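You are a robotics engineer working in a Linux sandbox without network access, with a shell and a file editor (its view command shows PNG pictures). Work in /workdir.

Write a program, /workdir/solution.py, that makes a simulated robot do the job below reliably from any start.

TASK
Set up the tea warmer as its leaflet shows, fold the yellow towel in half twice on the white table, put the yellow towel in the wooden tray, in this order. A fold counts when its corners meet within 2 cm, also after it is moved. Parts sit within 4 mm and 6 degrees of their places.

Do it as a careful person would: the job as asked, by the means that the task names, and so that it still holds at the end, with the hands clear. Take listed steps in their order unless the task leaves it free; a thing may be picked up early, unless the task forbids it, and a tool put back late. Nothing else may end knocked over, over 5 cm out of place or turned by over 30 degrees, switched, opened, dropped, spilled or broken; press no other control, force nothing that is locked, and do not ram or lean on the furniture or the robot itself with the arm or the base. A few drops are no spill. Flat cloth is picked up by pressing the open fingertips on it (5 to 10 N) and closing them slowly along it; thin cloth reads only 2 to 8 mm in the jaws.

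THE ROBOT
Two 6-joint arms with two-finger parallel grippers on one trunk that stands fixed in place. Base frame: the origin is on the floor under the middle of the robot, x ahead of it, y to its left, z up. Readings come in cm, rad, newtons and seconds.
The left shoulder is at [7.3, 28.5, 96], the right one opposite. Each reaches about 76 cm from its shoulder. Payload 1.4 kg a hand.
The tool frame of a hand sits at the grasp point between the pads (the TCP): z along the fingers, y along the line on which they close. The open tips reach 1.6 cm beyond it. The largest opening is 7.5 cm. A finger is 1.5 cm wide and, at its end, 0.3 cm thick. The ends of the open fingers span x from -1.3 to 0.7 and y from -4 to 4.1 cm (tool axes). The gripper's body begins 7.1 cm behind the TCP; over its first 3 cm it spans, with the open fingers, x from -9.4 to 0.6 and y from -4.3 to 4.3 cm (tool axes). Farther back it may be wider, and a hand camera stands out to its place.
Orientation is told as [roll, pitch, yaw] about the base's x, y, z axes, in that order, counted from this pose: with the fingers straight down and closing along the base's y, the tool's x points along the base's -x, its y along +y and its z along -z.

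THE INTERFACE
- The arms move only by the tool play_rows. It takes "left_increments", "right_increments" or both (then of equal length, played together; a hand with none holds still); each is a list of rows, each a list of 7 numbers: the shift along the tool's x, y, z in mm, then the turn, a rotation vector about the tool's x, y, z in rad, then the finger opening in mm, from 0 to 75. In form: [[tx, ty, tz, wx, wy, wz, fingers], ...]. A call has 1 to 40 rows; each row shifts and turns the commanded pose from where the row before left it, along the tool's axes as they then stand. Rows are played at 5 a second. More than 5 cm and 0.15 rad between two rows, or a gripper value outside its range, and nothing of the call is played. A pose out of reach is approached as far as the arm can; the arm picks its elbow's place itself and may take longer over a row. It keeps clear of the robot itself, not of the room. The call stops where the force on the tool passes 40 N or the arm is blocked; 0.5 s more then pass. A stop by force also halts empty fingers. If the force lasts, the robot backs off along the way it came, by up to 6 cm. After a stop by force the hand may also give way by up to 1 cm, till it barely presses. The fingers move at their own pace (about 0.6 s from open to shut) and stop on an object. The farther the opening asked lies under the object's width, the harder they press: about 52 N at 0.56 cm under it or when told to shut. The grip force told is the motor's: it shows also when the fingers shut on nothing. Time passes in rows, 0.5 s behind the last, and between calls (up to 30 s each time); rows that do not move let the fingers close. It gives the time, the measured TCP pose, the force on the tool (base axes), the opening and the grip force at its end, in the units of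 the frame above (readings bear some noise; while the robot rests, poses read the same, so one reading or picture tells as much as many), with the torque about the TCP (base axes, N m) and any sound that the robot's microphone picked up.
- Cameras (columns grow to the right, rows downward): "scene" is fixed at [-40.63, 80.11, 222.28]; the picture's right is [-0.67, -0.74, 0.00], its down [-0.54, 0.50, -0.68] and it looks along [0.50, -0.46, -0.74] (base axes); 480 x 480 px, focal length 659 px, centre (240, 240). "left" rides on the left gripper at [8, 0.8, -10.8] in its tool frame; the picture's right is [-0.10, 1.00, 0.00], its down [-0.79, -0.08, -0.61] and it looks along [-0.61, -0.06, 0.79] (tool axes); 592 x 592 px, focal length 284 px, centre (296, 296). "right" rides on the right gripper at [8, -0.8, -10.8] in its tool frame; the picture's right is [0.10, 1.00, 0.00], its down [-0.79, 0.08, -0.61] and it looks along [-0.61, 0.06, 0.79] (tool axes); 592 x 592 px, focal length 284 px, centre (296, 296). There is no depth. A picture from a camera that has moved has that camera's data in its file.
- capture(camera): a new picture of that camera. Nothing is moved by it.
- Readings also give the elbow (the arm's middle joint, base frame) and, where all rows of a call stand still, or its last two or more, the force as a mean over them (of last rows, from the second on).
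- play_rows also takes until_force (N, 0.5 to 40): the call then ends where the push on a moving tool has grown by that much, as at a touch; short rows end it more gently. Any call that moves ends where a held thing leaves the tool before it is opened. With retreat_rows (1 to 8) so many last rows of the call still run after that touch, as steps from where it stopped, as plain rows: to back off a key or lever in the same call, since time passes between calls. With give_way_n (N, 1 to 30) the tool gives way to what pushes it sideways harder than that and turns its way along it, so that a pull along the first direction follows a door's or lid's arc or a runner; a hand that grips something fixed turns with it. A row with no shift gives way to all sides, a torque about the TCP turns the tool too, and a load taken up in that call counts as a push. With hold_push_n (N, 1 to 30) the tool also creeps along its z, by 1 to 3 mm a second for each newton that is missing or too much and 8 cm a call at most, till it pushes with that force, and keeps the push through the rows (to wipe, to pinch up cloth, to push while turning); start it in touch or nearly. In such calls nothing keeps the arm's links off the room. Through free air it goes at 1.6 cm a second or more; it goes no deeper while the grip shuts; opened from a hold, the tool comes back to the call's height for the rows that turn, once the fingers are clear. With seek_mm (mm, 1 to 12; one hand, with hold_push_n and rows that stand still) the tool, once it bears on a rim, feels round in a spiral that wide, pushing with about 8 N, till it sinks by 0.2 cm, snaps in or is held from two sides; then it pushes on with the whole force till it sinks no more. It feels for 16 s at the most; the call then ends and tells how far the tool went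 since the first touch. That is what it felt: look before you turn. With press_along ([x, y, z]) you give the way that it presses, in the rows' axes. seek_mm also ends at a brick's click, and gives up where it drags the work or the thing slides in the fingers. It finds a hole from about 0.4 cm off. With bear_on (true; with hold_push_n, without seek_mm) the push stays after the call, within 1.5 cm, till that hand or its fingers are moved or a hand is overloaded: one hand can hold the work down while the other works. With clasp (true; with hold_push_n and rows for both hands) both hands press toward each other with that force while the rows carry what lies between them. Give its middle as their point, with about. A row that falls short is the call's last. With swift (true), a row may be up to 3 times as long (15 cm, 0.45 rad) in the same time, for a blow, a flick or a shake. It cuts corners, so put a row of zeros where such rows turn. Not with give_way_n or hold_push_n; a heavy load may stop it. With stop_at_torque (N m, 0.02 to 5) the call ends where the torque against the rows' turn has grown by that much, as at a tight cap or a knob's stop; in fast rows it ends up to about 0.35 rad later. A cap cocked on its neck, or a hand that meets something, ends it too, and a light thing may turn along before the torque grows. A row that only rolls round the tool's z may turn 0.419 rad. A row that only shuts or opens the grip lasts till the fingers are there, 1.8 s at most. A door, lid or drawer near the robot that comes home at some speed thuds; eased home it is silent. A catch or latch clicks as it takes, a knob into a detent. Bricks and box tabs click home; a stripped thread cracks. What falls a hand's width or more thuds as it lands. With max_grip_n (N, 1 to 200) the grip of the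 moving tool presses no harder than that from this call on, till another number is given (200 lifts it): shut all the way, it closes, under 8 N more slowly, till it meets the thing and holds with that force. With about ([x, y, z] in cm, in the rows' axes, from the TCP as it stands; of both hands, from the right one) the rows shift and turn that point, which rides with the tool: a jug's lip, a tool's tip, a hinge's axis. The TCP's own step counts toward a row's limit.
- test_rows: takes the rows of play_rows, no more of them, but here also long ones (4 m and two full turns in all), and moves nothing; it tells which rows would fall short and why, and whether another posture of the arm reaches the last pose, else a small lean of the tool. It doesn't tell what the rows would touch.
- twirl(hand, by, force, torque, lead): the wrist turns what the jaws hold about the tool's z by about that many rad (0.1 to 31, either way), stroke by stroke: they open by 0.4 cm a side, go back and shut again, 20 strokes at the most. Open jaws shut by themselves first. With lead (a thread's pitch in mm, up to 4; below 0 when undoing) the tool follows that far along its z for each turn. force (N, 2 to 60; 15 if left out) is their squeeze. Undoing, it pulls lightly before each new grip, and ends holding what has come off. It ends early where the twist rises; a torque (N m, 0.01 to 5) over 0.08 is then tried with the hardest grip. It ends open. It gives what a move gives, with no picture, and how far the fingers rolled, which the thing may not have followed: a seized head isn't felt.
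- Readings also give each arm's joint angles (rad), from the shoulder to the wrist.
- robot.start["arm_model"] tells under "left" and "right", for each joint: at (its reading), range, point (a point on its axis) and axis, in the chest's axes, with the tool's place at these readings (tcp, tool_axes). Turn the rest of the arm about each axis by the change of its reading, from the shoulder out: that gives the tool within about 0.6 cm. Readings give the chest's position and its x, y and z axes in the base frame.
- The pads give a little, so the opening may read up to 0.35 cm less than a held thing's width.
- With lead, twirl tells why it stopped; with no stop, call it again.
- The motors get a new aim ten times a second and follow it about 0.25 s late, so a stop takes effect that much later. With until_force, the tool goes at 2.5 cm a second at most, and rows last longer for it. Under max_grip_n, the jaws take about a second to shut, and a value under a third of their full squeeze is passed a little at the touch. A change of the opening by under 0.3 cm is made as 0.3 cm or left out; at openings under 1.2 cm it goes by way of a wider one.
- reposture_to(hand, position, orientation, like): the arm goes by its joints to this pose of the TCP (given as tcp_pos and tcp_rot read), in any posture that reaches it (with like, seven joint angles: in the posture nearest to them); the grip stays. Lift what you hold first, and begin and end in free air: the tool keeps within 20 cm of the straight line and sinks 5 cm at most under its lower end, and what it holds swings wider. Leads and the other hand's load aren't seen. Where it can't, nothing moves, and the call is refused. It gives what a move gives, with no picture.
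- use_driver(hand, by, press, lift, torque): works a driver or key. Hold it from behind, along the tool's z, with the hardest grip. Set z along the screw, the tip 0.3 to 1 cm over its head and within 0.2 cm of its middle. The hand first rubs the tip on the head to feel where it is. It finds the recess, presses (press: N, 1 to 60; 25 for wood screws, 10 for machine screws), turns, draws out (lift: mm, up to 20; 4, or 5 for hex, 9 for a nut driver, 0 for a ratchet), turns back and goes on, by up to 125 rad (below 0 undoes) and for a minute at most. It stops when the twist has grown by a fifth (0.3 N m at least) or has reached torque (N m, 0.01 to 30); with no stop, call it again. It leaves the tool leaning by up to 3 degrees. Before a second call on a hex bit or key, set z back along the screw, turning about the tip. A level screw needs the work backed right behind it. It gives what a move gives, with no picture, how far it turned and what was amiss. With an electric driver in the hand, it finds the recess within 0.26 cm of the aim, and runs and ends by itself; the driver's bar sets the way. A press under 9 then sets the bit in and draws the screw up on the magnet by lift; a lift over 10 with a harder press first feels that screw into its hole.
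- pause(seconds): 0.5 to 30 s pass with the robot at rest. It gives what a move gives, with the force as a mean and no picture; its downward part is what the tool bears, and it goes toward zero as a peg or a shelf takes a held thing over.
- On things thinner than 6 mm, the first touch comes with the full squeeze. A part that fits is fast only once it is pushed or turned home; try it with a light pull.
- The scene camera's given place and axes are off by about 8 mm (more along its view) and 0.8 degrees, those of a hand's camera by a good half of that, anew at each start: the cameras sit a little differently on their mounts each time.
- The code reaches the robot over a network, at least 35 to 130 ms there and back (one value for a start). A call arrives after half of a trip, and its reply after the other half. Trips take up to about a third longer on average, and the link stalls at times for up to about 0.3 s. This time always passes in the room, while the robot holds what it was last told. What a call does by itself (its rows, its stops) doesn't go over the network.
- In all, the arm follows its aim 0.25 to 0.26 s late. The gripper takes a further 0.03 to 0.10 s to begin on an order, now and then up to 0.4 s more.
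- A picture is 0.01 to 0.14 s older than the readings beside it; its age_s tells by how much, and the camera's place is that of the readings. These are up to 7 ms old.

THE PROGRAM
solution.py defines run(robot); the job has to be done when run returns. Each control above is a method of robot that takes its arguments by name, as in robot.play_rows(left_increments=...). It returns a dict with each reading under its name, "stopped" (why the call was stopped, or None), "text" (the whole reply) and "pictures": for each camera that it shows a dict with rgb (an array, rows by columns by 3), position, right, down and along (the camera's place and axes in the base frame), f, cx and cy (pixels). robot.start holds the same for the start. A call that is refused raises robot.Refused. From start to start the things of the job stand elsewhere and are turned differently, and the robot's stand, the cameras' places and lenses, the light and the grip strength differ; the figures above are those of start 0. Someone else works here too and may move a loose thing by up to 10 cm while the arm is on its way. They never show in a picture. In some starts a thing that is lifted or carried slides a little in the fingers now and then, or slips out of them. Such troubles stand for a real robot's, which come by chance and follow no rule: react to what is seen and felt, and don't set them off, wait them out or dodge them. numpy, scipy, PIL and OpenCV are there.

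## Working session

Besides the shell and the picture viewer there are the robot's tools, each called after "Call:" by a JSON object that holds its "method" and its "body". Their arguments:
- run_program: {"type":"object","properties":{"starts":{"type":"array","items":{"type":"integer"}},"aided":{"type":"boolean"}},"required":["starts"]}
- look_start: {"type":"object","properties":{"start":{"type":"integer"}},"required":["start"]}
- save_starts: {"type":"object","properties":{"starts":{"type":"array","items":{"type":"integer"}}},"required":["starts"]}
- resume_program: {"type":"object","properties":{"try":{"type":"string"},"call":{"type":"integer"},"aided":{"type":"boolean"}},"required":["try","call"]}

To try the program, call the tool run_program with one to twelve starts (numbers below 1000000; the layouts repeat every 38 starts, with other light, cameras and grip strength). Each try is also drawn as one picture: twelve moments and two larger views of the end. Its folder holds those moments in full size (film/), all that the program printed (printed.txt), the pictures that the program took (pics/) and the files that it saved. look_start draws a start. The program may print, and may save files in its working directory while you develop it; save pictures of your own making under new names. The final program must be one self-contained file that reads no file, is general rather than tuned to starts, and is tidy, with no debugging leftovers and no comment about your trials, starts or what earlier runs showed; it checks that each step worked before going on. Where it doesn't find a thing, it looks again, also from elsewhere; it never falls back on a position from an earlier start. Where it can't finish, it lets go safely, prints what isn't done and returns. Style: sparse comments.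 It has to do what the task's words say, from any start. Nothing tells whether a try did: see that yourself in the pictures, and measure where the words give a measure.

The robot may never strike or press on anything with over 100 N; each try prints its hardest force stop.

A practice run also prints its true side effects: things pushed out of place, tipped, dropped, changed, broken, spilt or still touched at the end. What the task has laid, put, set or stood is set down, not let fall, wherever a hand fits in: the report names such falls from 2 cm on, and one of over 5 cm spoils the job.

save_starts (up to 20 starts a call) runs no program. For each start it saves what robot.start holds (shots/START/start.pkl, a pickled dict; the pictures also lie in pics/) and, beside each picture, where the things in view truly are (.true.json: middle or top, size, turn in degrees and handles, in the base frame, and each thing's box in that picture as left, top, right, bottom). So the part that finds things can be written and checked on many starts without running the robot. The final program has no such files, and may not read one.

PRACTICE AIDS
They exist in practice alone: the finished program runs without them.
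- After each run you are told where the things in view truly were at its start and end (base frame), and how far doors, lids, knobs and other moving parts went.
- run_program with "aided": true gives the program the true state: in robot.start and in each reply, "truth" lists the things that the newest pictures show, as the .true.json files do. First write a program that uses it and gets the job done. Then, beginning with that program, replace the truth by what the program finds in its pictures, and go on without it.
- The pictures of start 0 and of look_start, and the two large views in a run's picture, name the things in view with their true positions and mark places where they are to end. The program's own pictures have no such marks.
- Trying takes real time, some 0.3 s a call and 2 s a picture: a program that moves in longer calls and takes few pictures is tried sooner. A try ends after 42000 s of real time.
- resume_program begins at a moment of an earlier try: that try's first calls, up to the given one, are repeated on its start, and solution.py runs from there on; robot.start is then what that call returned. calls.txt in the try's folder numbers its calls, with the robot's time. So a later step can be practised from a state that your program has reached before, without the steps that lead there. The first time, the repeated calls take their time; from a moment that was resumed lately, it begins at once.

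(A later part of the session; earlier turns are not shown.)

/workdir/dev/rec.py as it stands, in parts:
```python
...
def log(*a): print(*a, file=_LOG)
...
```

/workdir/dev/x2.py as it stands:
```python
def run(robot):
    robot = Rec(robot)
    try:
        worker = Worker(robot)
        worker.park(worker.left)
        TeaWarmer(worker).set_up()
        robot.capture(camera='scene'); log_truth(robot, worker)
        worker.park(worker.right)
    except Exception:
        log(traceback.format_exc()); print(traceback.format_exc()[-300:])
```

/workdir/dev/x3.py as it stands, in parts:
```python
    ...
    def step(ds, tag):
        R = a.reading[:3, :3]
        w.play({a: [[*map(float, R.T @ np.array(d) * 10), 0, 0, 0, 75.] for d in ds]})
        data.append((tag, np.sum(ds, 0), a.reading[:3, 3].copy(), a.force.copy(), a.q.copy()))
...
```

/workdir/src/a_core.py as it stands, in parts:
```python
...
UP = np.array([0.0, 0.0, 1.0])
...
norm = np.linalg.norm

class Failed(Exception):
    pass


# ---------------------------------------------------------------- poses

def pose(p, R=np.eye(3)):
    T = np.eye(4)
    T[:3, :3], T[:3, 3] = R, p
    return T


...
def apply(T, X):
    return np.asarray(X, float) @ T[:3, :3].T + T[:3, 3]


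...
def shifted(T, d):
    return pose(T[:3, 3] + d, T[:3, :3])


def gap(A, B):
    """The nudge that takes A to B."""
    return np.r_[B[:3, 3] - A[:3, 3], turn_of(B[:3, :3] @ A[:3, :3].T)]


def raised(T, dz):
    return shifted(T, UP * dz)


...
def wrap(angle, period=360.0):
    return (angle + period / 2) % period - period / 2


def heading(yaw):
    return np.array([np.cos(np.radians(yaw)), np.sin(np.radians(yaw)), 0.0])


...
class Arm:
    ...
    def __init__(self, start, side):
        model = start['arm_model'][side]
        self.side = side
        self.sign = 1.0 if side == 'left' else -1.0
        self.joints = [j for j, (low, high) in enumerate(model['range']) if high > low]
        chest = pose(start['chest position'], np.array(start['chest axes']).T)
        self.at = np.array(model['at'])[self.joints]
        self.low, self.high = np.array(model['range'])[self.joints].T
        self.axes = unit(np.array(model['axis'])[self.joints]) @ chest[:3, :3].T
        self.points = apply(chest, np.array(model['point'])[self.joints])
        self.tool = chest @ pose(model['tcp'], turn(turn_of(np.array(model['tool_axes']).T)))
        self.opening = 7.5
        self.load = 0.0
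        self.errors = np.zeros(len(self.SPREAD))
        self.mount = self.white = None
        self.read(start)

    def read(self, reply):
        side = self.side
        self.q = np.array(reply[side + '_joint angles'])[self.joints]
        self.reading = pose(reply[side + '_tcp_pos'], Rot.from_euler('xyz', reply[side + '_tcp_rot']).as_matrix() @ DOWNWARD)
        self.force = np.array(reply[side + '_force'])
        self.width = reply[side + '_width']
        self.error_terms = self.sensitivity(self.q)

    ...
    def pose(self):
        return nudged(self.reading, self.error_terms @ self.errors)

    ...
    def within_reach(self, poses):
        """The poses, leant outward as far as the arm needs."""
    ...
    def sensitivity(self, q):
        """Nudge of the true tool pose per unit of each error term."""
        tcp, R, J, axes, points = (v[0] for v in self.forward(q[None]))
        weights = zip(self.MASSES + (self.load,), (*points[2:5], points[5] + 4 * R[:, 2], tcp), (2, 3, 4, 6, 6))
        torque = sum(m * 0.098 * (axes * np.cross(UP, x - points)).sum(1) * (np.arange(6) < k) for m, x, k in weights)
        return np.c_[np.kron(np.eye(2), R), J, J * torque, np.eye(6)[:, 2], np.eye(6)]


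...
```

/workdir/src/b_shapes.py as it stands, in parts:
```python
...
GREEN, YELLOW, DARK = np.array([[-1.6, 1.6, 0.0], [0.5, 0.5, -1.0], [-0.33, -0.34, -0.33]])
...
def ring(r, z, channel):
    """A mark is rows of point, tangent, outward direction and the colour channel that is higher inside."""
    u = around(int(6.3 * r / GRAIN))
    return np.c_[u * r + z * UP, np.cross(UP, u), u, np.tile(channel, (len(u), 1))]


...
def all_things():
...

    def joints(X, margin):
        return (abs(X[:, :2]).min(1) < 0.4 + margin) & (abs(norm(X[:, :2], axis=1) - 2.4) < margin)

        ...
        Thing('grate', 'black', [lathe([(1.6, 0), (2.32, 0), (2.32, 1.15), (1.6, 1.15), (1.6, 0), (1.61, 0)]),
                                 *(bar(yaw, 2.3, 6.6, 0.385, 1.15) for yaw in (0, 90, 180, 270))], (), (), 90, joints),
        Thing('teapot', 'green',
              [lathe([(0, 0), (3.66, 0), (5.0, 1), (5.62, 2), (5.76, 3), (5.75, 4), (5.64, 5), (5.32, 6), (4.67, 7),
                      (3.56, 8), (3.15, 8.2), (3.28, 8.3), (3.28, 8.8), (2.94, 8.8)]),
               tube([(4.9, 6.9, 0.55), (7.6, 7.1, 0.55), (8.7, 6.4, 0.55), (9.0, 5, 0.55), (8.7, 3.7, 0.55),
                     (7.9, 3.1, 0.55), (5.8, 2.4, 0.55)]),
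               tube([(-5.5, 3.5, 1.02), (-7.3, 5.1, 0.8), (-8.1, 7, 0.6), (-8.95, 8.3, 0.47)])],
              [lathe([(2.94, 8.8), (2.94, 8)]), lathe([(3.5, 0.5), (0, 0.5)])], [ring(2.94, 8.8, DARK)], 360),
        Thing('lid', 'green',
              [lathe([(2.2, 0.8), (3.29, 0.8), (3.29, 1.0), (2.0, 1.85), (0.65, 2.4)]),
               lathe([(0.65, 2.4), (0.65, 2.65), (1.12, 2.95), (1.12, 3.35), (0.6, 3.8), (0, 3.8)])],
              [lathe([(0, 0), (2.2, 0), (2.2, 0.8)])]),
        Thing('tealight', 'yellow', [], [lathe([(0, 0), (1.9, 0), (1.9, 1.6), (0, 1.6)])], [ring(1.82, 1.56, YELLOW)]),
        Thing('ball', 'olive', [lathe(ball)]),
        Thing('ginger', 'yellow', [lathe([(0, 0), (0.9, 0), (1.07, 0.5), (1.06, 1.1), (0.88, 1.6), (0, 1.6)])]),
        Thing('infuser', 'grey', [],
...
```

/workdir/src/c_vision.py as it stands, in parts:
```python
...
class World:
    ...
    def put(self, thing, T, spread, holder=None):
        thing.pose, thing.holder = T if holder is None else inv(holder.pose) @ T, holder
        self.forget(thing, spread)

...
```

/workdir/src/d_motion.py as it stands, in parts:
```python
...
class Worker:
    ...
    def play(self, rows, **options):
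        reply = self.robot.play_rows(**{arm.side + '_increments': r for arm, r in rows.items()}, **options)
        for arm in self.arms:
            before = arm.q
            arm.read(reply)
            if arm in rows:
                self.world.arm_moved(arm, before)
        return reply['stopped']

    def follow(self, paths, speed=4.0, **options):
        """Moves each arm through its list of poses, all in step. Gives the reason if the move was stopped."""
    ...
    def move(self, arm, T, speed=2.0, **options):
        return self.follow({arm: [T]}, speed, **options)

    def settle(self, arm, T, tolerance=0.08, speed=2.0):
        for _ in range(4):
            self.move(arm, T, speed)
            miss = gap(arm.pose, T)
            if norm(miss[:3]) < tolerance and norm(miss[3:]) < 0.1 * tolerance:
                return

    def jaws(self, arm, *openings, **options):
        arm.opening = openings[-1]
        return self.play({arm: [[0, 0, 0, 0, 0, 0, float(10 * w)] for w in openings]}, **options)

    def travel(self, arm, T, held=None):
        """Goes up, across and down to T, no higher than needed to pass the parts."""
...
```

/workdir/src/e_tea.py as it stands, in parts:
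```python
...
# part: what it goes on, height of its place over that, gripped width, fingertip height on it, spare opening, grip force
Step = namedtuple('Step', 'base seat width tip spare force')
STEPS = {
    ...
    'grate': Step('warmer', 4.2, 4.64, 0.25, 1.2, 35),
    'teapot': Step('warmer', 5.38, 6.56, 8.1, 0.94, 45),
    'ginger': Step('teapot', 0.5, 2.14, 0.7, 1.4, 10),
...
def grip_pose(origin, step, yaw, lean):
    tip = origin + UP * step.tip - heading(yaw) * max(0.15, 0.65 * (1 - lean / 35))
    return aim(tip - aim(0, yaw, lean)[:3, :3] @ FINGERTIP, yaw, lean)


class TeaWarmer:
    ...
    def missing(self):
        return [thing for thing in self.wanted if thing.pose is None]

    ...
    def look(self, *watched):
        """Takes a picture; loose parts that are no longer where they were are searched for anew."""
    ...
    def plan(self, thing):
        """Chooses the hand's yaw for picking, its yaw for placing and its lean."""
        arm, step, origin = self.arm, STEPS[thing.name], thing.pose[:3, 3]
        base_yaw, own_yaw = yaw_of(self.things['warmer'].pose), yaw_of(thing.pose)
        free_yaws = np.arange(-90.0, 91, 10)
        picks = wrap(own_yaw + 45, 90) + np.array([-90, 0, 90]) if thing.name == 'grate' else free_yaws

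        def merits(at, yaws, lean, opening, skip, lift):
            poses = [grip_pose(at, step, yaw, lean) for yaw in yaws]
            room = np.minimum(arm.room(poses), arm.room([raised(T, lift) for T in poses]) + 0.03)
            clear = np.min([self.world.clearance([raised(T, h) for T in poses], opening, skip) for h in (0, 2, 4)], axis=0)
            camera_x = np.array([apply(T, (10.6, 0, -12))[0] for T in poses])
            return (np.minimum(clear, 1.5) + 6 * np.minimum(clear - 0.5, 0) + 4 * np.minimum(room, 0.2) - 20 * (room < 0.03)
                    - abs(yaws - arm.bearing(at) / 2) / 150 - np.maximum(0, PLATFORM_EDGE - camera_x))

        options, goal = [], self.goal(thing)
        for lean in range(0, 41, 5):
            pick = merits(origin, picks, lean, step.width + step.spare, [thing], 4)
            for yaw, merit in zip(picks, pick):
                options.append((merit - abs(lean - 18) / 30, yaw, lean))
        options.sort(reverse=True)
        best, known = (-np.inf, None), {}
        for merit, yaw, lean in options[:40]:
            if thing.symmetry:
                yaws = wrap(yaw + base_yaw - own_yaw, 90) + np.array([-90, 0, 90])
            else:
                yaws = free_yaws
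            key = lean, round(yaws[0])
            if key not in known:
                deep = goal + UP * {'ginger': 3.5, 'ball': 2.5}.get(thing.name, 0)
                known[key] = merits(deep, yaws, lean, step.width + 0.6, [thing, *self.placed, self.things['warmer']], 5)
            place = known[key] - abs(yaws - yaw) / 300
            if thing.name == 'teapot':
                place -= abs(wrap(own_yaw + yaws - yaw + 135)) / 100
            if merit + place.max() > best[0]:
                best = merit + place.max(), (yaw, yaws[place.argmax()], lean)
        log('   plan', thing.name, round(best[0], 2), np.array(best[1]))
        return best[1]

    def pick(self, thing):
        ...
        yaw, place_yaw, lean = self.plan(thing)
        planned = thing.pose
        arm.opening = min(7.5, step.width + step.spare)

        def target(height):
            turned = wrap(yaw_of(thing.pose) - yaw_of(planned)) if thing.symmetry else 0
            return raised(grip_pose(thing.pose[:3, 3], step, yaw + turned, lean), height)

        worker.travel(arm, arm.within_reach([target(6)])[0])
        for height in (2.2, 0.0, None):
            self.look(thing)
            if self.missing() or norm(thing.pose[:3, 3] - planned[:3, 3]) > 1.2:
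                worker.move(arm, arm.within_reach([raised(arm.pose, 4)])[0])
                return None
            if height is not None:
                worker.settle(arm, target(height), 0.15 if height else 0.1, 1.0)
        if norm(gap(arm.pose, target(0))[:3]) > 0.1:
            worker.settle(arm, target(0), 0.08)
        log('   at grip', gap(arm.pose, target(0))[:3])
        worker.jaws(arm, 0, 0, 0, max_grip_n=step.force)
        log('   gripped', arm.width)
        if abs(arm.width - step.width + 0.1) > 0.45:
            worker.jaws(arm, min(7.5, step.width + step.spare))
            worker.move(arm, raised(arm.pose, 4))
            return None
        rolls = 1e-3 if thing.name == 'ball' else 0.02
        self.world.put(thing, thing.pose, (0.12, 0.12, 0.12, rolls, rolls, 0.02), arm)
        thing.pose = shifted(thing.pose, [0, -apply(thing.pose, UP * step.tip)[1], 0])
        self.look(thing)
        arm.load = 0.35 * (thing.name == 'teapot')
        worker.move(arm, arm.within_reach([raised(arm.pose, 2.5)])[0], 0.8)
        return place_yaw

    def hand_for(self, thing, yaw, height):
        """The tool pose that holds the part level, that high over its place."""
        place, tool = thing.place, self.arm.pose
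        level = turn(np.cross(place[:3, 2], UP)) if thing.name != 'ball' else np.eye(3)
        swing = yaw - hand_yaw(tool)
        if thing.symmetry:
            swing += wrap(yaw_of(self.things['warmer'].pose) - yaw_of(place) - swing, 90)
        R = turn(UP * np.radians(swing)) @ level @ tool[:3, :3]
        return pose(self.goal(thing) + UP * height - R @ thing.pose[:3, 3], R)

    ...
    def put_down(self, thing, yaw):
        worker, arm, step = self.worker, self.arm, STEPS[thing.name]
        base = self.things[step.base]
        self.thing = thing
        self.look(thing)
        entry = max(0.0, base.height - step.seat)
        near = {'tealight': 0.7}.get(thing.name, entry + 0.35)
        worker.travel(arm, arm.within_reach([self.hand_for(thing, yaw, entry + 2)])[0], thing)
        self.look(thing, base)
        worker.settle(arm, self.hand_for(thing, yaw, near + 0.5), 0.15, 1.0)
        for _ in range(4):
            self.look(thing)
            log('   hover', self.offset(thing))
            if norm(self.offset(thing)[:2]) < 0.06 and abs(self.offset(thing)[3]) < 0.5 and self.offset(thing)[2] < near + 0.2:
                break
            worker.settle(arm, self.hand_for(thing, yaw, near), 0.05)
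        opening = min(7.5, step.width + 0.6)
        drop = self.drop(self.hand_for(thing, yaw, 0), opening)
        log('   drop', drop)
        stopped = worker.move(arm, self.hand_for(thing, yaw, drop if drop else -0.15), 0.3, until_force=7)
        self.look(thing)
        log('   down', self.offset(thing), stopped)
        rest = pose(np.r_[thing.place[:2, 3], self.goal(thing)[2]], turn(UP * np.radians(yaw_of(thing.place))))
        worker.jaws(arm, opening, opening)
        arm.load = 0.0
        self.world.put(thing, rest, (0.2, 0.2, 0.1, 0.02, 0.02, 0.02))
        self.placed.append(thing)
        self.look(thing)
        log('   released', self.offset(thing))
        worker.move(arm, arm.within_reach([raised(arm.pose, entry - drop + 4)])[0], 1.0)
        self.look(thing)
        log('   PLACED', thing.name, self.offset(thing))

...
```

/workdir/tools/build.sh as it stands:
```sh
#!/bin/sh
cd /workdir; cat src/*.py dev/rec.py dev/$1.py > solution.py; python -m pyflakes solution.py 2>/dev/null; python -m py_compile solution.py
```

```bash
cd /workdir && python - <<'E'
import re
p='src/d_motion.py'; s=open(p).read()
a=s.index('    def settle('); b=s.index('    def jaws(')
s=s[:a]+'''    def settle(self, arm, T, across=0.15, height=0.15, tries=4):
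        """Trims the tool onto T. The last stretch always leads down, so that the joints' friction acts the same way."""
        for _ in range(tries):
            miss = gap(arm.pose, T)
            if norm(miss[:2]) < across and abs(miss[2]) < height and norm(miss[3:]) < 0.015:
                return
            bob = miss[2] > -0.5 and (miss[2] > height or norm(miss[:2]) > 0.25)
            self.follow({arm: [raised(T, 0.9)] * bob + [T]}, 0.6)

    def lift(self, arm, height, speed=1.5):
        self.move(arm, arm.within_reach([raised(arm.pose, height)])[0], speed)

'''+s[b:]
s=s.replace('''        return reply['stopped']

    def follow''','''        stopped = reply['stopped']
        if stopped and 'left the tool' in stopped:
            raise Slipped
        return stopped

    def follow''')
open(p,'w').write(s)

p='src/a_core.py'; s=open(p).read()
s=s.replace('''class Failed(Exception):
    pass
''','''class Failed(Exception):
    pass


class Slipped(Exception):
    pass
''')
s=s.replace("self.load = 0.0\n","self.load, self.load_at = 0.0, np.zeros(3)\n")
s=s.replace("points[5] + 4 * R[:, 2], tcp)","points[5] + 4 * R[:, 2], tcp + R @ self.load_at)")
open(p,'w').write(s)

p='src/b_shapes.py'; s=open(p).read()
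s=s.replace('''    def joints(X''','''    def underside(X, margin):
        return (X[:, 2] < 2.0) & (margin > 0)

    def joints(X''')
s=s.replace("[ring(2.94, 8.8, DARK)], 360)","[ring(2.94, 8.8, DARK)], 360, underside)")
open(p,'w').write(s)

p='src/e_tea.py'; s=open(p).read()
s=s.replace('''Step = namedtuple('Step', 'base seat width tip spare force')''','''Step = namedtuple('Step', 'base seat width tip spare force back', defaults=[0.0])''')
s=s.replace("Step('warmer', 5.38, 6.56, 8.1, 0.94, 45)","Step('warmer', 5.38, 1.1, 2.8, 2.4, 200, 7.6)")
s=s.replace("- heading(yaw) * max(0.15, 0.65 * (1 - lean / 35))","- heading(yaw) * (step.back + max(0.15, 0.65 * (1 - lean / 35)))")
s=s.replace('''        picks = wrap(own_yaw + 45, 90) + np.array([-90, 0, 90]) if thing.name == 'grate' else free_yaws
''','''        picks = {'grate': wrap(own_yaw + 45, 90) + np.array([-90, 0, 90]), 'teapot': wrap(np.array([own_yaw + 180]))}.get(thing.name, free_yaws)
''')
s=s.replace("abs(lean - 18) / 30","abs(lean - (25 if step.back else 18)) / 30")
s=s.replace("place -= abs(wrap(own_yaw + yaws - yaw + 135)) / 100","place -= abs(yaws - 45) / 200")
a=s.index("        worker.travel(arm, arm.within_reach([target(6)])[0])"); b=s.index("    def hand_for")
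s=s[:a]+'''        worker.travel(arm, arm.within_reach([target(6)])[0])
        for height in (2.5, 0.9, 0.0, None):
            self.look(thing)
            if self.missing() or norm(thing.pose[:3, 3] - planned[:3, 3]) > 1.2:
                worker.lift(arm, 4)
                return None
            if height is not None:
                worker.move(arm, target(height), 1.0)
            if not height:
                worker.settle(arm, target(0), 0.25)
        log('   at grip', gap(arm.pose, target(0))[:3])
        worker.jaws(arm, 0, 0, 0, max_grip_n=step.force)
        log('   gripped', arm.width)
        if abs(arm.width - step.width + 0.1) > 0.45:
            worker.jaws(arm, min(7.5, step.width + step.spare))
            worker.lift(arm, 4)
            return None
        rolls = 1e-3 if thing.name == 'ball' else 0.02
        self.world.put(thing, thing.pose, (0.12, 0.12, 0.12, rolls, rolls, 0.02), arm)
        thing.pose = shifted(thing.pose, [0, -apply(thing.pose, (step.back, 0, step.tip))[1], 0])
        self.look(thing)
        arm.load, arm.load_at = 0.4 * (thing.name == 'teapot'), apply(thing.pose, 4 * UP)
        up = arm.within_reach([raised(arm.pose, 2.0)])[0]
        for _ in range(3 if arm.load else 1):
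            worker.move(arm, up, 0.6)
        return place_yaw

'''+s[b:]
a=s.index("        worker.settle(arm, self.hand_for(thing, yaw, near + 0.5)"); b=s.index("        opening = min(7.5, step.width + 0.6)")
s=s[:a]+'''        worker.move(arm, self.hand_for(thing, yaw, near + 0.7), 1.0)
        for _ in range(5):
            self.look(thing)
            offset = self.offset(thing)
            log('   hover', offset)
            if norm(offset[:2]) < 0.1 and abs(offset[3]) < 0.8 and offset[2] < near + 0.25:
                break
            worker.settle(arm, self.hand_for(thing, yaw, near), 0.08, 0.25, 3)
'''+s[b:]
s=s.replace("worker.move(arm, arm.within_reach([raised(arm.pose, entry - drop + 4)])[0], 1.0)","worker.lift(arm, entry - drop + 4, 1.0)")
open(p,'w').write(s)
E
tools/build.sh x2
```

```text
(no output)
```

Call:
{"method": "run_program", "body": {"starts": [8], "aided": true}}

```text
start 8: the program ran to its end; ended at 38 s after 27 calls; force stops 0; side effects: tea light is still touched; picture: runs/011_start8/film.png
truly, at the start (base frame, cm): green tea warmer middle [59.0, -29.5, 76.5], turned -45.0 degrees; tealight middle [46.9, -35.2, 74.8], turned -94.0 degrees; cross grate middle [44.0, -43.0, 74.6], turned -45.0 degrees; green teapot middle [59.1, -52.1, 78.4], turned -179.0 degrees; ginger piece middle [39.8, -36.9, 74.8], turned -99.0 degrees; steel infuser middle [58.0, -40.5, 77.0], turned -90.0 degrees; blooming tea ball middle [40.7, -27.6, 76.0], turned -101.0 degrees; green teapot lid middle [41.6, -58.0, 75.9], turned -88.0 degrees; yellow towel middle [56.5, -2.1, 74.1], its own corners [[40.4, 16.2, 74.2], [41.6, -20.0, 74.3], [71.7, -19.9, 74.1], [70.5, 16.4, 74.1]], 100% lying open; white table top [61.5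, -13.0, 74.0], turned -90.0 degrees; towel tray top [57.9, 28.1, 74.5], turned 2.0 degrees; little dish middle [40.7, -27.6, 74.6], turned -101.0 degrees; wooden tray middle [57.9, 28.1, 75.2], turned 2.0 degrees
truly, at the end (base frame, cm): green tea warmer middle [59.0, -29.5, 76.5], turned -45.0 degrees; tealight middle [58.8, -29.7, 77.2], turned -54.0 degrees; cross grate middle [44.0, -43.0, 74.6], turned -45.0 degrees; green teapot middle [59.1, -52.1, 78.4], turned -179.0 degrees; ginger piece middle [39.8, -36.9, 74.8], turned -99.0 degrees; steel infuser middle [58.0, -40.5, 77.0], turned -90.0 degrees; blooming tea ball middle [40.7, -27.6, 76.0], turned -101.0 degrees; green teapot lid middle [41.6, -58.0, 75.9], turned -88.0 degrees; yellow towel middle [56.5, -2.1, 74.1], its own corners [[40.4, 16.2, 74.2], [41.6, -20.0, 74.3], [71.7, -19.9, 74.1], [70.5, 16.4, 74.1]], 100% lying open; white table top [61.5, -13.0, 74.0], turned -90.0 degrees; little dish middle [40.7, -27.6, 74.6], turned -101.0 degrees; teapot leaflet middle [78.9, -43.0, 85.4], turned -90.0 degrees; wooden tray middle [57.9, 28.1, 75.2], turned 2.0 degrees
, 0.08, 0.25, 3)
    ~~~~~~~~~~~~~^^^^^^^^^^^^^^^^^^^^^^^^^^^^^^^^^^^^^^^^^^^^^^^^^^^^^
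  File "solution.py", line 796, in settle
    self.follow({arm: [raised(T, 0.9)] * bob + [T]}, 0.6)
                      ~~~~~~~~~~~~~~~~~^~~~~
TypeError: can't multiply sequence by non-int of type 'numpy.bool'
```

```bash
cd /workdir && sed -i 's/\[raised(T, 0.9)\] \* bob + \[T\]/[raised(T, 0.9), T] if bob else [T]/' src/d_motion.py && sed -i 's/print(traceback.format_exc()\[-300:\])/print(traceback.format_exc()[-150:])/' dev/x2.py && tools/build.sh x2
```

```text
(no output)
```

Call:
{"method": "run_program", "body": {"starts": [8], "aided": true}}

```text
start 8: the program ran to its end; ended at 241 s after 219 calls; force stops 0; side effects: none; picture: runs/012_start8/film.png
truly, at the start (base frame, cm): green tea warmer middle [59.0, -29.5, 76.5], turned -45.0 degrees; tealight middle [46.9, -35.2, 74.8], turned -94.0 degrees; cross grate middle [44.0, -43.0, 74.6], turned -45.0 degrees; green teapot middle [59.1, -52.1, 78.4], turned -179.0 degrees; ginger piece middle [39.8, -36.9, 74.8], turned -99.0 degrees; steel infuser middle [58.0, -40.5, 77.0], turned -90.0 degrees; blooming tea ball middle [40.7, -27.6, 76.0], turned -101.0 degrees; green teapot lid middle [41.6, -58.0, 75.9], turned -88.0 degrees; yellow towel middle [56.5, -2.1, 74.1], its own corners [[40.4, 16.2, 74.2], [41.6, -20.0, 74.3], [71.7, -19.9, 74.1], [70.5, 16.4, 74.1]], 100% lying open; white table top [61.5, -13.0, 74.0], turned -90.0 degrees; towel tray top [57.9, 28.1, 74.5], turned 2.0 degrees; little dish middle [40.7, -27.6, 74.6], turned -101.0 degrees; wooden tray middle [57.9, 28.1, 75.2], turned 2.0 degrees
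truly, at the end (base frame, cm): green tea warmer middle [59.0, -29.5, 76.5], turned -45.0 degrees; tealight middle [59.0, -29.4, 75.4], turned -64.0 degrees; cross grate middle [58.9, -29.4, 78.8], turned -45.0 degrees; green teapot middle [59.1, -27.3, 83.8], turned -142.0 degrees; ginger piece middle [61.1, -30.0, 80.7], turned 177.0 degrees; steel infuser middle [51.0, -69.2, 75.7], turned 34.0 degrees; blooming tea ball middle [59.0, -24.3, 81.5], turned 34.0 degrees; green teapot lid middle [59.8, -29.6, 90.1], turned -68.0 degrees; yellow towel middle [56.5, -2.1, 74.1], its own corners [[40.4, 16.2, 74.2], [41.6, -20.0, 74.3], [71.7, -19.9, 74.1], [70.5, 16.4, 74.1]], 100% lying open; white table top [61.5, -13.0, 74.0], turned -90.0 degrees; little dish middle [40.7, -27.6, 74.6], turned -101.0 degrees; wooden tray middle [57.9, 28.1, 75.2], turned 2.0 degrees
```

```bash
cd /workdir && awk '/== step teapot/,0' runs/012_start8/dev.txt | grep -v "capture" | cut -c1-190 | head -120
```

```text
== step teapot
  #60 t71 r n8 [ 55.27 -52.3   94.23] [ -2. -24.   3.] F [1.6, -1.0, 0.1] w 5.18 0.0    1.7s
   travel right [ 55.41 -51.46  93.79] 0 height 93.8 miss [ 0.26  0.17 -0.57]
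     met warme:0.92/105 grate:0.94/94 teapo:0.88/236 teali:1.00/13 infus:0.90/133  
   study teapot -178.5 180.0 0.45
   plan teapot 4.07 [ 1.54 45.24 25.  ]
  #62 t74 r n5 [ 51.64 -52.19  84.62] [ -3. -24.   5.] F [1.0, 0.8, 0.6] w 3.52 0.1    1.5s
   travel right [ 51.31 -51.73  84.51] 2 height 94.4 miss [-0.22 -0.07 -0.32]
     met warme:0.97/106 grate:0.78/51 teapo:0.91/131 infus:0.73/107  
  #64 t75 r n4 [ 51.47 -52.13  80.59] [ -1. -23.   5.] F [-0.9, 0.8, 0.4] w 3.52 0.0    0.9s
     met warme:0.95/79 grate:0.83/29 teapo:0.96/82 lid:1.00/33 infus:0.83/103  
  #66 t76 r n2 [ 51.65 -52.35  79.33] [ -2. -23.   5.] F [2.5, -1.1, 0.2] w 3.52 0.1    0.8s
     met warme:0.95/61 grate:0.92/25 teapo:1.00/33 lid:1.00/40 infus:0.88/92  
  #68 t77 r n1 [ 51.55 -52.2   78.34] [ -2. -23.   5.] F [-0.2, -0.4, 0.5] w 3.52 0.2    0.7s
     met warme:0.96/47 teapo:0.89/19 lid:1.00/49 infus:0.86/80  
   at grip [-0.04  0.04 -0.03]
  #70 t79 r n3 [ 51.48 -52.21  78.32] [ -2. -23.   5.] F [0.3, -0.5, 0.8] w 1.09 49.7 {'max_grip_n': 200}   1.4s
   gripped 1.09
     met warme:0.96/45 teapo:0.91/44 lid:1.00/54 infus:0.83/89  
  #72 t80 r n4 [ 50.89 -51.94  78.85] [ -1. -22.   4.] F [0.5, -0.9, -3.1] w 1.09 49.3    1.9s
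  #73 t82 r n3 [ 50.62 -51.81  79.87] [ -1. -21.   5.] F [-0.7, 0.7, -3.1] w 1.09 49.8    1.4s
  #74 t83 r n2 [ 50.83 -51.95  80.23] [ -2. -22.   5.] F [0.8, -1.0, -2.6] w 1.09 50.2    1.2s
     met warme:0.95/83 grate:0.88/33 teapo:0.81/37 lid:1.00/51 infus:0.78/97  
  #76 t86 r n15 [ 53.77 -35.32  86.38] [ -5. -22.  50.] F [-0.1, 0.1, -3.8] w 1.09 50.0    4.6s
   travel right [ 53.49 -34.4   86.19] 46 height 86.2 miss [ 0.04  0.71 -0.31]
     met warme:0.70/102 grate:0.73/41 teapo:0.73/49 teali:1.00/12 ball:1.00/35 lost ['infuser']
   LOST infuser
     cand infuser [ 57.8 -37.8  74. ] 0.55 {'warmer': 0.91, 'grate': 0.71, 'teapot': 0.77, 'tealight': 1.0, 'ball': 1.0, 'infuser': 0.78}
     cand infuser [54.6  0.2 74. ] 0.48 {'warmer': 0.63, 'grate': 0.71, 'teapot': 0.77, 'tealight': 1.0, 'ball': 1.0, 'infuser': 0.34}
     cand infuser [57.8  0.2 74. ] 0.48 {'warmer': 0.62, 'grate': 0.71, 'teapot': 0.77, 'tealight': 1.0, 'ball': 1.0, 'infuser': 0.44}
  #78 t88 r n2 [ 53.97 -34.83  85.3 ] [ -3. -26.  49.] F [1.7, 0.6, -3.3] w 1.09 50.1    2.0s
     met warme:0.64/112 grate:0.76/51 teapo:0.85/46 teali:1.00/14 ball:1.00/26  
     cand infuser [ 57.8 -38.2  74. ] 0.58 {'warmer': 0.88, 'grate': 0.76, 'teapot': 0.88, 'tealight': 1.0, 'ball': 1.0, 'infuser': 0.67}
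     cand infuser [49.  -1.4 74. ] 0.53 {'warmer': 0.66, 'grate': 0.74, 'teapot': 0.88, 'tealight': 1.0, 'ball': 1.0, 'infuser': 0.54}
     cand infuser [57.8 -1.  74. ] 0.52 {'warmer': 0.65, 'grate': 0.74, 'teapot': 0.88, 'tealight': 1.0, 'ball': 1.0, 'infuser': 0.46}
   hover [ 0.16 -0.02  0.85  0.72  2.23]
  #80 t90 r n2 [ 53.91 -34.84  84.97] [ -1. -28.  48.] F [0.9, -0.1, -2.1] w 1.09 50.4    2.3s
  #81 t91 r n1 [ 53.99 -34.79  84.87] [ -0. -28.  47.] F [-3.8, 1.0, -2.3] w 1.09 50.0    1.2s
  #82 t92 r n1 [ 54.   -34.92  84.89] [ -0. -28.  47.] F [-1.6, 0.6, -1.3] w 1.09 50.0    1.1s
     met warme:0.63/113 grate:0.69/48 teapo:0.89/47 teali:1.00/13 ball:1.00/32  
     cand infuser [ 57.4 -37.8  74. ] 0.57 {'warmer': 0.88, 'grate': 0.68, 'teapot': 0.85, 'tealight': 1.0, 'ball': 1.0, 'infuser': 0.76}
     cand infuser [48.6 -2.6 74. ] 0.55 {'warmer': 0.62, 'grate': 0.67, 'teapot': 0.85, 'tealight': 1.0, 'ball': 1.0, 'infuser': 0.4}
     cand infuser [54.6 -2.6 74. ] 0.53 {'warmer': 0.61, 'grate': 0.67, 'teapot': 0.85, 'tealight': 1.0, 'ball': 1.0, 'infuser': 0.54}
   hover [ 0.27  0.05  0.63 -0.84  0.36]
  #84 t94 r n4 [ 53.99 -35.02  84.62] [ -1. -28.  48.] F [1.2, -0.5, 0.1] w 1.09 50.2    2.8s
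  #85 t95 r n1 [ 54.02 -35.08  84.61] [ -1. -29.  48.] F [-0.1, 0.5, -0.4] w 1.09 50.5    1.2s
  #86 t96 r n1 [ 53.92 -35.06  84.68] [ -0. -28.  49.] F [2.3, -1.1, -2.3] w 1.09 50.3    1.4s
     met warme:0.66/111 grate:0.71/38 teapo:0.92/49 teali:1.00/12 ball:1.00/29  
     cand infuser [53. -3. 74.] 0.56 {'warmer': 0.66, 'grate': 0.71, 'teapot': 0.94, 'tealight': 1.0, 'ball': 1.0, 'infuser': 0.59}
     cand infuser [48.6 -3.  74. ] 0.54 {'warmer': 0.65, 'grate': 0.72, 'teapot': 0.94, 'tealight': 1.0, 'ball': 1.0, 'infuser': 0.57}
     cand infuser [57.  -3.4 74. ] 0.54 {'warmer': 0.66, 'grate': 0.71, 'teapot': 0.94, 'tealight': 1.0, 'ball': 1.0, 'infuser': 0.36}
   hover [ 0.13  0.03  0.54 -1.34  0.3 ]
  #88 t97 r n1 [ 54.02 -35.21  84.66] [ -0. -28.  50.] F [-2.1, 1.4, -1.7] w 1.09 50.3    2.0s
  #89 t98 r n1 [ 54.03 -35.18  84.67] [ -0. -28.  50.] F [-0.3, -1.0, 0.3] w 1.09 49.8    1.3s
  #90 t99 r n1 [ 54.04 -35.18  84.64] [ -1. -28.  50.] F [1.0, -0.9, -0.4] w 1.09 50.3    1.1s
     met warme:0.62/112 grate:0.72/40 teapo:0.93/45 teali:1.00/14 ball:1.00/29  
     cand infuser [55.8 -3.  74. ] 0.59 {'warmer': 0.62, 'grate': 0.74, 'teapot': 0.91, 'tealight': 1.0, 'ball': 1.0, 'infuser': 0.5}
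     cand infuser [52.6 -3.4 74. ] 0.58 {'warmer': 0.64, 'grate': 0.72, 'teapot': 0.91, 'tealight': 1.0, 'ball': 1.0, 'infuser': 0.62}
     cand infuser [48.6 -3.4 74. ] 0.55 {'warmer': 0.62, 'grate': 0.74, 'teapot': 0.91, 'tealight': 1.0, 'ball': 1.0, 'infuser': 0.53}
   hover [ 0.13 -0.08  0.55 -0.96  0.77]
  #92 t100 r n1 [ 54.18 -35.35  84.6 ] [ -0. -28.  51.] F [-3.7, 0.4, -0.8] w 1.09 50.4    2.3s
  #93 t101 r n1 [ 54.14 -35.23  84.52] [ -0. -28.  51.] F [1.4, -1.8, 0.9] w 1.09 49.9    1.1s
  #94 t102 r n1 [ 54.11 -35.18  84.47] [  0. -28.  51.] F [0.9, 0.1, 0.5] w 1.09 49.7    1.1s
     met warme:0.62/114 grate:0.82/33 teapo:0.87/46 teali:1.00/10 ball:1.00/25  
     cand infuser [55.4 -3.8 74. ] 0.59 {'warmer': 0.62, 'grate': 0.81, 'teapot': 0.87, 'tealight': 1.0, 'ball': 1.0, 'infuser': 0.5}
     cand infuser [51.  -3.8 74. ] 0.56 {'warmer': 0.62, 'grate': 0.81, 'teapot': 0.87, 'tealight': 1.0, 'ball': 1.0, 'infuser': 0.55}
     cand infuser [47.8 -4.2 74. ] 0.54 {'warmer': 0.62, 'grate': 0.82, 'teapot': 0.89, 'tealight': 1.0, 'ball': 1.0, 'infuser': 0.58}
   hover [ 0.13 -0.1   0.46 -0.34  0.62]
   drop 0.0
  #96 t104 r n2 [ 54.06 -35.23  84.14] [  0. -28.  51.] F [1.6, -0.3, 0.6] w 1.09 49.6 {'until_force': 7}   3.0s
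     met warme:0.65/110 grate:0.75/32 teapo:0.98/44 teali:1.00/11 ball:1.00/24  
     cand infuser [57.  -4.2 74. ] 0.62 {'warmer': 0.66, 'grate': 0.73, 'teapot': 0.98, 'tealight': 1.0, 'ball': 1.0, 'infuser': 0.54}
     cand infuser [48.6 -4.2 74. ] 0.58 {'warmer': 0.64, 'grate': 0.72, 'teapot': 0.98, 'tealight': 1.0, 'ball': 1.0, 'infuser': 0.66}
     cand infuser [53.4 -4.6 74. ] 0.58 {'warmer': 0.66, 'grate': 0.75, 'teapot': 0.98, 'tealight': 1.0, 'ball': 1.0, 'infuser': 0.48}
   down [ 0.17 -0.19  0.39 -0.65  1.71] None
  #98 t106 r n2 [ 53.75 -35.11  84.  ] [  1. -28.  50.] F [-1.5, 0.5, 0.6] w 1.66 0.0    2.4s
     met warme:0.59/113 grate:0.68/22 teapo:0.93/41 teali:1.00/7 ball:1.00/30  
     cand infuser [55.4 -4.6 74. ] 0.6 {'warmer': 0.61, 'grate': 0.8, 'teapot': 0.92, 'tealight': 1.0, 'ball': 1.0, 'infuser': 0.57}
     cand infuser [60.2 -5.  74. ] 0.59 {'warmer': 0.62, 'grate': 0.8, 'teapot': 0.9, 'tealight': 1.0, 'ball': 1.0, 'infuser': 0.48}
     cand infuser [48.6 -5.  74. ] 0.58 {'warmer': 0.62, 'grate': 0.8, 'teapot': 0.95, 'tealight': 1.0, 'ball': 1.0, 'infuser': 0.56}
   released [ 0.   -0.18  0.15 -1.1   0.99]
  #100 t108 r n4 [ 53.51 -35.17  87.25] [  2. -28.  50.] F [0.4, 0.2, -0.6] w 1.66 0.1    2.9s
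     met warme:0.58/114 grate:0.75/8 teapo:0.88/74 teali:0.86/7 ball:1.00/62  
     cand infuser [ 54.2 -39.4  74. ] 0.62 {'warmer': 0.68, 'grate': 0.67, 'teapot': 0.88, 'tealight': 0.86, 'ball': 1.0, 'infuser': 0.12}
     cand infuser [ 58.2 -37.8  74. ] 0.52 {'warmer': 0.85, 'grate': 0.75, 'teapot': 0.89, 'tealight': 0.86, 'ball': 1.0, 'infuser': 0.85}
     cand infuser [56.2 -0.6 74. ] 0.5 {'warmer': 0.59, 'grate': 0.89, 'teapot': 0.88, 'tealight': 0.86, 'ball': 1.0, 'infuser': 0.41}
   PLACED teapot [-0.09 -0.14  0.18  0.96  1.11]
== step ginger
  #102 t112 r n15 [ 36.32 -36.54  99.05] [ -1. -14.   4.] F [0.7, 0.1, 0.5] w 1.66 0.1    3.1s
   travel right [ 36. -36.  99.] 0 height 99.0 miss [-0.14 -0.1  -0.34]
     met warme:0.90/48 grate:1.00/7 teapo:0.59/34 lid:0.99/68 ball:1.00/28 ginge:1.00/21  
  #104 t115 r n5 [ 27.78 -42.51  96.88] [-1. -3. -7.] F [1.6, -0.8, 0.9] w 1.66 0.1    1.4s
   travel right [ 28. -42.  97.] -10 height 99.5 miss [ 0.28 -0.11 -0.23]
     met warme:0.87/38 grate:1.00/8 teapo:0.90/10 lid:0.97/38 ball:1.00/26 ginge:1.00/20  
  #106 t118 r n7 [ 30.51 -22.3   95.65] [-1. -7. 18.] F [-0.1, 1.2, 0.0] w 1.66 0.2    1.5s
   travel right [ 30. -22.  96.] 15 height 97.2 miss [-0.13 -0.25  0.03]
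     met warme:0.94/48 grate:0.89/9 teapo:0.85/65 ball:1.00/27 ginge:1.00/21  
     cand infuser [ 57.8 -37.8  74. ] 0.62 {'warmer': 0.93, 'grate': 0.89, 'teapot': 0.86, 'ball': 1.0, 'ginger': 1.0, 'infuser': 0.69}
  #108 t120 r n8 [ 43.59 -46.97  95.59] [ -3. -23. -16.] F [-0.7, 1.4, -0.3] w 1.66 0.1    1.8s
   travel right [ 44. -46.  96.] -20 height 96.1 miss [0.25 0.34 0.08]
     met warme:0.79/86 grate:0.62/16 teapo:0.91/121 lid:1.00/81 teali:0.88/8  
     cand infuser [ 58.2 -37.8  74. ] 0.89 {'warmer': 0.89, 'grate': 0.62, 'teapot': 0.93, 'lid': 1.0, 'tealight': 0.78, 'infuser': 0.78}
   plan ginger 4.49 [ 0.  0. 20.]
  #110 t124 r n9 [ 40.04 -36.65  82.29] [ -2. -19.   3.] F [0.0, -0.6, 0.2] w 3.58 0.0    2.4s
   travel right [ 39.55 -36.37  82.41] 0 height 96.0 miss [-0.49 -0.24 -0.22]
     met warme:0.93/27 grate:0.50/8 teapo:0.56/9 lid:1.00/16 ball:1.00/50 ginge:1.00/37 infus:0.88/32  
  #112 t126 r n4 [ 39.42 -36.91  78.57] [ -2. -18.   3.] F [-0.1, 0.3, 0.3] w 3.58 0.0    0.9s
     met warme:1.00/8 ball:1.00/58 ginge:1.00/34  
  #114 t127 r n2 [ 39.52 -37.03  77.06] [ -2. -19.   4.] F [0.0, 1.1, 0.9] w 3.58 0.0    0.8s
     met warme:1.00/9 ball:1.00/58 ginge:1.00/38  
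  #116 t128 r n1 [ 39.38 -36.86  75.99] [ -2. -18.   3.] F [-1.0, 0.0, -0.5] w 3.58 0.1    0.6s
  #117 t130 r n4 [ 39.92 -36.94  76.19] [ -2. -19.   4.] F [-0.7, 0.5, 0.8] w 3.58 0.1    1.0s
  #118 t131 r n4 [ 39.42 -36.91  76.27] [ -2. -19.   4.] F [0.4, 0.5, 1.1] w 3.58 0.0    1.0s
     met warme:0.88/8 ball:1.00/62 ginge:1.00/41  
   at grip [ 0.08  0.06 -0.09]
  #120 t133 r n3 [ 39.31 -36.88  76.09] [ -2. -19.   4.] F [-0.6, -0.1, -0.4] w 2.08 11.6 {'max_grip_n': 10}   1.7s
   gripped 2.08
     met warme:0.83/6 ball:1.00/60 ginge:1.00/22  
  #122 t135 r n4 [ 39.11 -36.77  77.72] [ -2. -18.   4.] F [0.0, -0.9, 0.1] w 2.08 11.8    1.4s
     met warme:1.00/13 ball:1.00/57 ginge:1.00/20  
```

View /workdir/runs/012_start8/film.png

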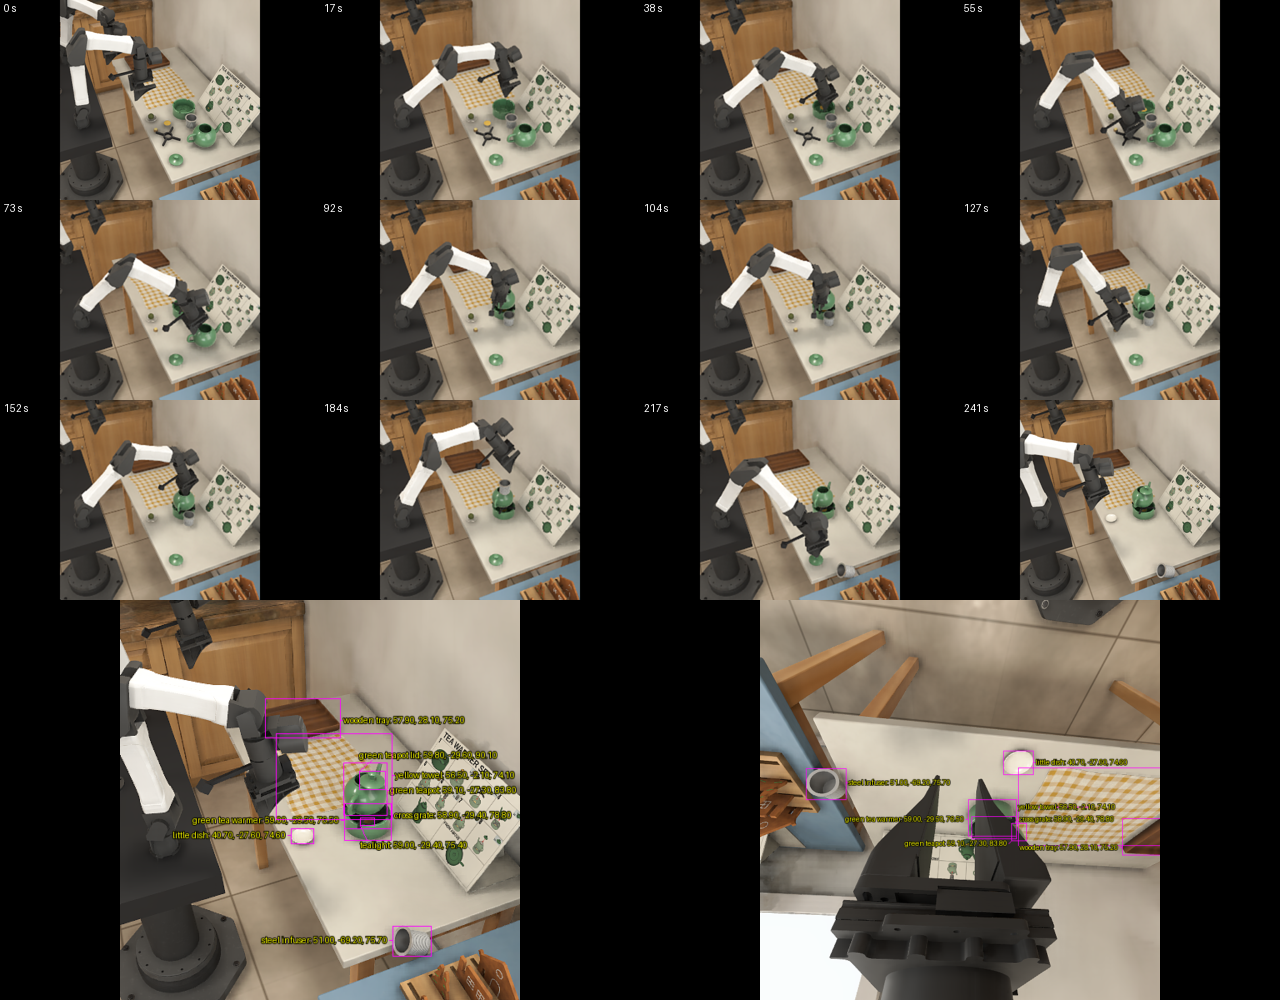

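```bash
cd /workdir && awk '/#122 t135/,/== step ball/' runs/012_start8/dev.txt | grep -v "capture" | cut -c1-170 | head -90; grep -n "#7[5-7] \|#13[0-9] " runs/012_start8/dev.txt | grep capture
```

```text
  #122 t135 r n4 [ 39.11 -36.77  77.72] [ -2. -18.   4.] F [0.0, -0.9, 0.1] w 2.08 11.8    1.4s
     met warme:1.00/13 ball:1.00/57 ginge:1.00/20  
  #124 t139 r n16 [ 58.42 -29.74  93.34] [ -2. -20.   4.] F [1.1, 0.1, 0.7] w 2.08 11.6    3.8s
   travel right [ 58.36 -29.    92.73] 0 height 92.7 miss [-0.06  0.12 -0.77]
     met warme:0.72/71 grate:0.73/11 teapo:0.87/294 ginge:1.00/21 infus:0.88/90  
  #126 t140 r n2 [ 58.22 -29.53  91.  ] [ -4. -19.   4.] F [-4.4, -0.6, 0.0] w 2.08 11.9    1.2s
     met warme:0.78/94 grate:0.60/15 teapo:0.86/283 ginge:1.00/22 infus:0.85/93  
   hover [-0.2   0.    8.82  0.    0.85]
  #128 t141 r n1 [ 58.52 -29.56  90.91] [ -4. -20.   4.] F [-1.3, -0.3, -0.3] w 2.08 11.6    0.9s
  #129 t142 r n1 [ 58.38 -29.55  90.55] [ -4. -19.   4.] F [0.6, 0.1, -0.3] w 2.08 11.8    0.8s
  #130 t143 r n4 [ 58.35 -29.54  90.81] [ -4. -20.   4.] F [2.0, -0.3, 0.2] w 2.08 11.8    1.3s
     met warme:0.81/97 grate:0.60/15 teapo:0.85/277 ginge:1.00/22 infus:0.82/91  
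   hover [-0.15  0.04  8.64  0.    0.64]
  #132 t144 r n1 [ 58.47 -29.55  90.96] [ -5. -20.   4.] F [-1.6, 1.2, -1.1] w 2.08 12.0    0.9s
     met warme:0.76/93 grate:0.62/13 teapo:0.87/287 ginge:1.00/22 infus:0.85/98  
   hover [ 0.01 -0.01  8.84  0.    0.72]
   drop 5.3
  #134 t151 r n12 [ 58.59 -29.6   87.56] [ -5. -21.   5.] F [0.1, -0.4, 0.5] w 2.08 11.7 {'until_force': 7}   5.6s
     met warme:0.84/119 grate:0.72/25 teapo:0.80/296 ginge:1.00/9 infus:1.00/17  
   down [ 0.17 -0.01  5.48  0.    0.43] None
  #136 t152 r n2 [ 58.59 -29.61  87.45] [ -5. -21.   5.] F [0.7, -0.4, -0.1] w 2.78 0.1    1.1s
     met warme:0.83/117 grate:0.72/25 teapo:0.80/281 infus:1.00/16  
   released [ 0.17 -0.01  0.    0.    0.  ]
  #138 t154 r n8 [ 58.32 -29.56  94.75] [ -5. -21.   5.] F [-2.3, 0.1, -1.4] w 2.78 0.1    1.4s
     met warme:0.75/60 grate:0.67/12 teapo:0.84/300 infus:0.85/92  
   PLACED ginger [ 0.18 -0.01  0.01  0.    0.  ]
== step infuser
   plan infuser -0.92 [20.  0. 25.]
  #140 t159 r n7 [ 58.29 -38.29  87.38] [ -3. -25.  23.] F [1.1, 0.0, 1.1] w 7.46 0.0    2.9s
   travel right [ 57.69 -37.76  87.11] 20 height 95.0 miss [-0.57  0.08 -0.5 ]
     met warme:0.99/86 teapo:0.94/125 infus:0.74/163  
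  #142 t161 r n5 [ 58.13 -39.01  84.1 ] [ -3. -24.  24.] F [-2.8, -0.7, 1.6] w 7.46 0.0    3.1s
     met warme:0.92/99 grate:0.80/10 teapo:0.41/81 teali:1.00/11 infus:0.79/165  
  #144 t162 r n3 [ 57.35 -37.93  81.2 ] [ -1. -23.  23.] F [0.4, -0.3, -0.4] w 7.46 0.1    2.8s
     met warme:0.94/95 grate:0.96/23 teali:1.00/7 infus:0.92/163 lost ['teapot']
  #146 t164 r n1 [ 57.37 -37.93  81.18] [ -1. -23.  23.] F [-3.0, -0.7, 2.2] w 7.46 0.0    2.0s
  #147 t165 r n4 [ 57.73 -37.99  80.88] [ -2. -24.  23.] F [0.0, -0.1, 0.4] w 7.46 0.1    2.8s
     met warme:0.90/93 grate:0.90/29 teali:1.00/6 infus:0.95/164 lost ['teapot']
   at grip [ 0.   -0.1   0.01]
  #149 t167 r n3 [ 57.7  -37.93  80.74] [ -2. -24.  23.] F [-0.9, -1.0, 1.3] w 6.3 18.8 {'max_grip_n': 20}   3.4s
   gripped 6.3
     met warme:0.90/92 grate:0.94/31 teali:1.00/11 infus:0.92/144 lost ['teapot']
  #151 t169 r n4 [ 57.09 -37.82  81.37] [ -1. -22.  23.] F [1.1, -0.5, -1.1] w 6.3 18.9    2.6s
     met warme:0.88/85 grate:0.76/25 teali:1.00/6 infus:0.96/142 lost ['teapot']
  #153 t172 r n12 [ 58.69 -29.45  97.41] [ -2. -25.   4.] F [-3.9, -0.8, -1.3] w 6.3 18.8    4.2s
   travel right [ 58.77 -29.08  97.18] 0 height 97.2 miss [ 0.06 -0.21 -0.4 ]
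     met warme:0.18/11 infus:0.82/145 lost ['teapot']
  #155 t174 r n2 [ 58.86 -29.49  95.78] [ -2. -24.   3.] F [2.0, 0.0, -0.1] w 6.3 18.5    1.2s
     met infus:0.90/145 lost ['warmer', 'teapot']
   hover [0.13 0.18 6.59 0.   0.22]
  #157 t175 r n1 [ 58.75 -29.67  95.4 ] [ -2. -24.   3.] F [1.4, 0.2, 0.6] w 6.3 18.6    1.0s
     met warme:0.29/17 grate:0.29/7 infus:0.90/146 lost ['teapot']
   hover [-0.08  0.13  6.22  0.    0.49]
  #159 t176 r n1 [ 58.85 -29.75  95.38] [ -2. -24.   3.] F [-3.0, 0.3, -0.8] w 6.3 18.6    1.0s
     met warme:0.31/16 infus:0.88/146 lost ['teapot']
   hover [0.07 0.01 6.2  0.   0.18]
   drop 0.7000000000000001
  #161 t180 r n19 [ 58.98 -29.66  94.96] [ -3. -27.   3.] F [-0.6, 1.3, -0.4] w 6.3 18.7 {'until_force': 7} stopped in row 12 (right hand): the force on the tool changed 
     met infus:0.79/146 lost ['warmer', 'teapot']
   down [0.37 0.07 5.75 0.   0.23] stopped in row 12 (right hand): the force on the tool changed by as much as was asked; the commanded pose now lies on the row's line, a
  #163 t181 r n2 [ 58.98 -29.68  94.92] [ -3. -27.   3.] F [0.2, 1.1, -0.4] w 7.01 0.1    1.1s
     met infus:0.46/105 lost ['warmer', 'teapot']
   released [ 0.54  0.09 -0.07  0.    2.71]
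  #165 t184 r n10 [ 58.93 -29.63 103.57] [ -3. -36.   4.] F [-1.8, -0.6, -1.6] w 7.01 0.1    1.7s
     met  lost ['teapot', 'infuser']
   PLACED infuser [ 0.54  0.09 -0.07  0.    2.71]
== step ball
159:  #75 capture {'camera': 'right'} 0.6s
163:  #77 capture {'camera': 'right'} 0.8s
288:  #131 capture {'camera': 'right'} 0.7s
292:  #133 capture {'camera': 'right'} 0.6s
297:  #135 capture {'camera': 'right'} 0.7s
301:  #137 capture {'camera': 'right'} 0.6s
305:  #139 capture {'camera': 'right'} 0.5s
```

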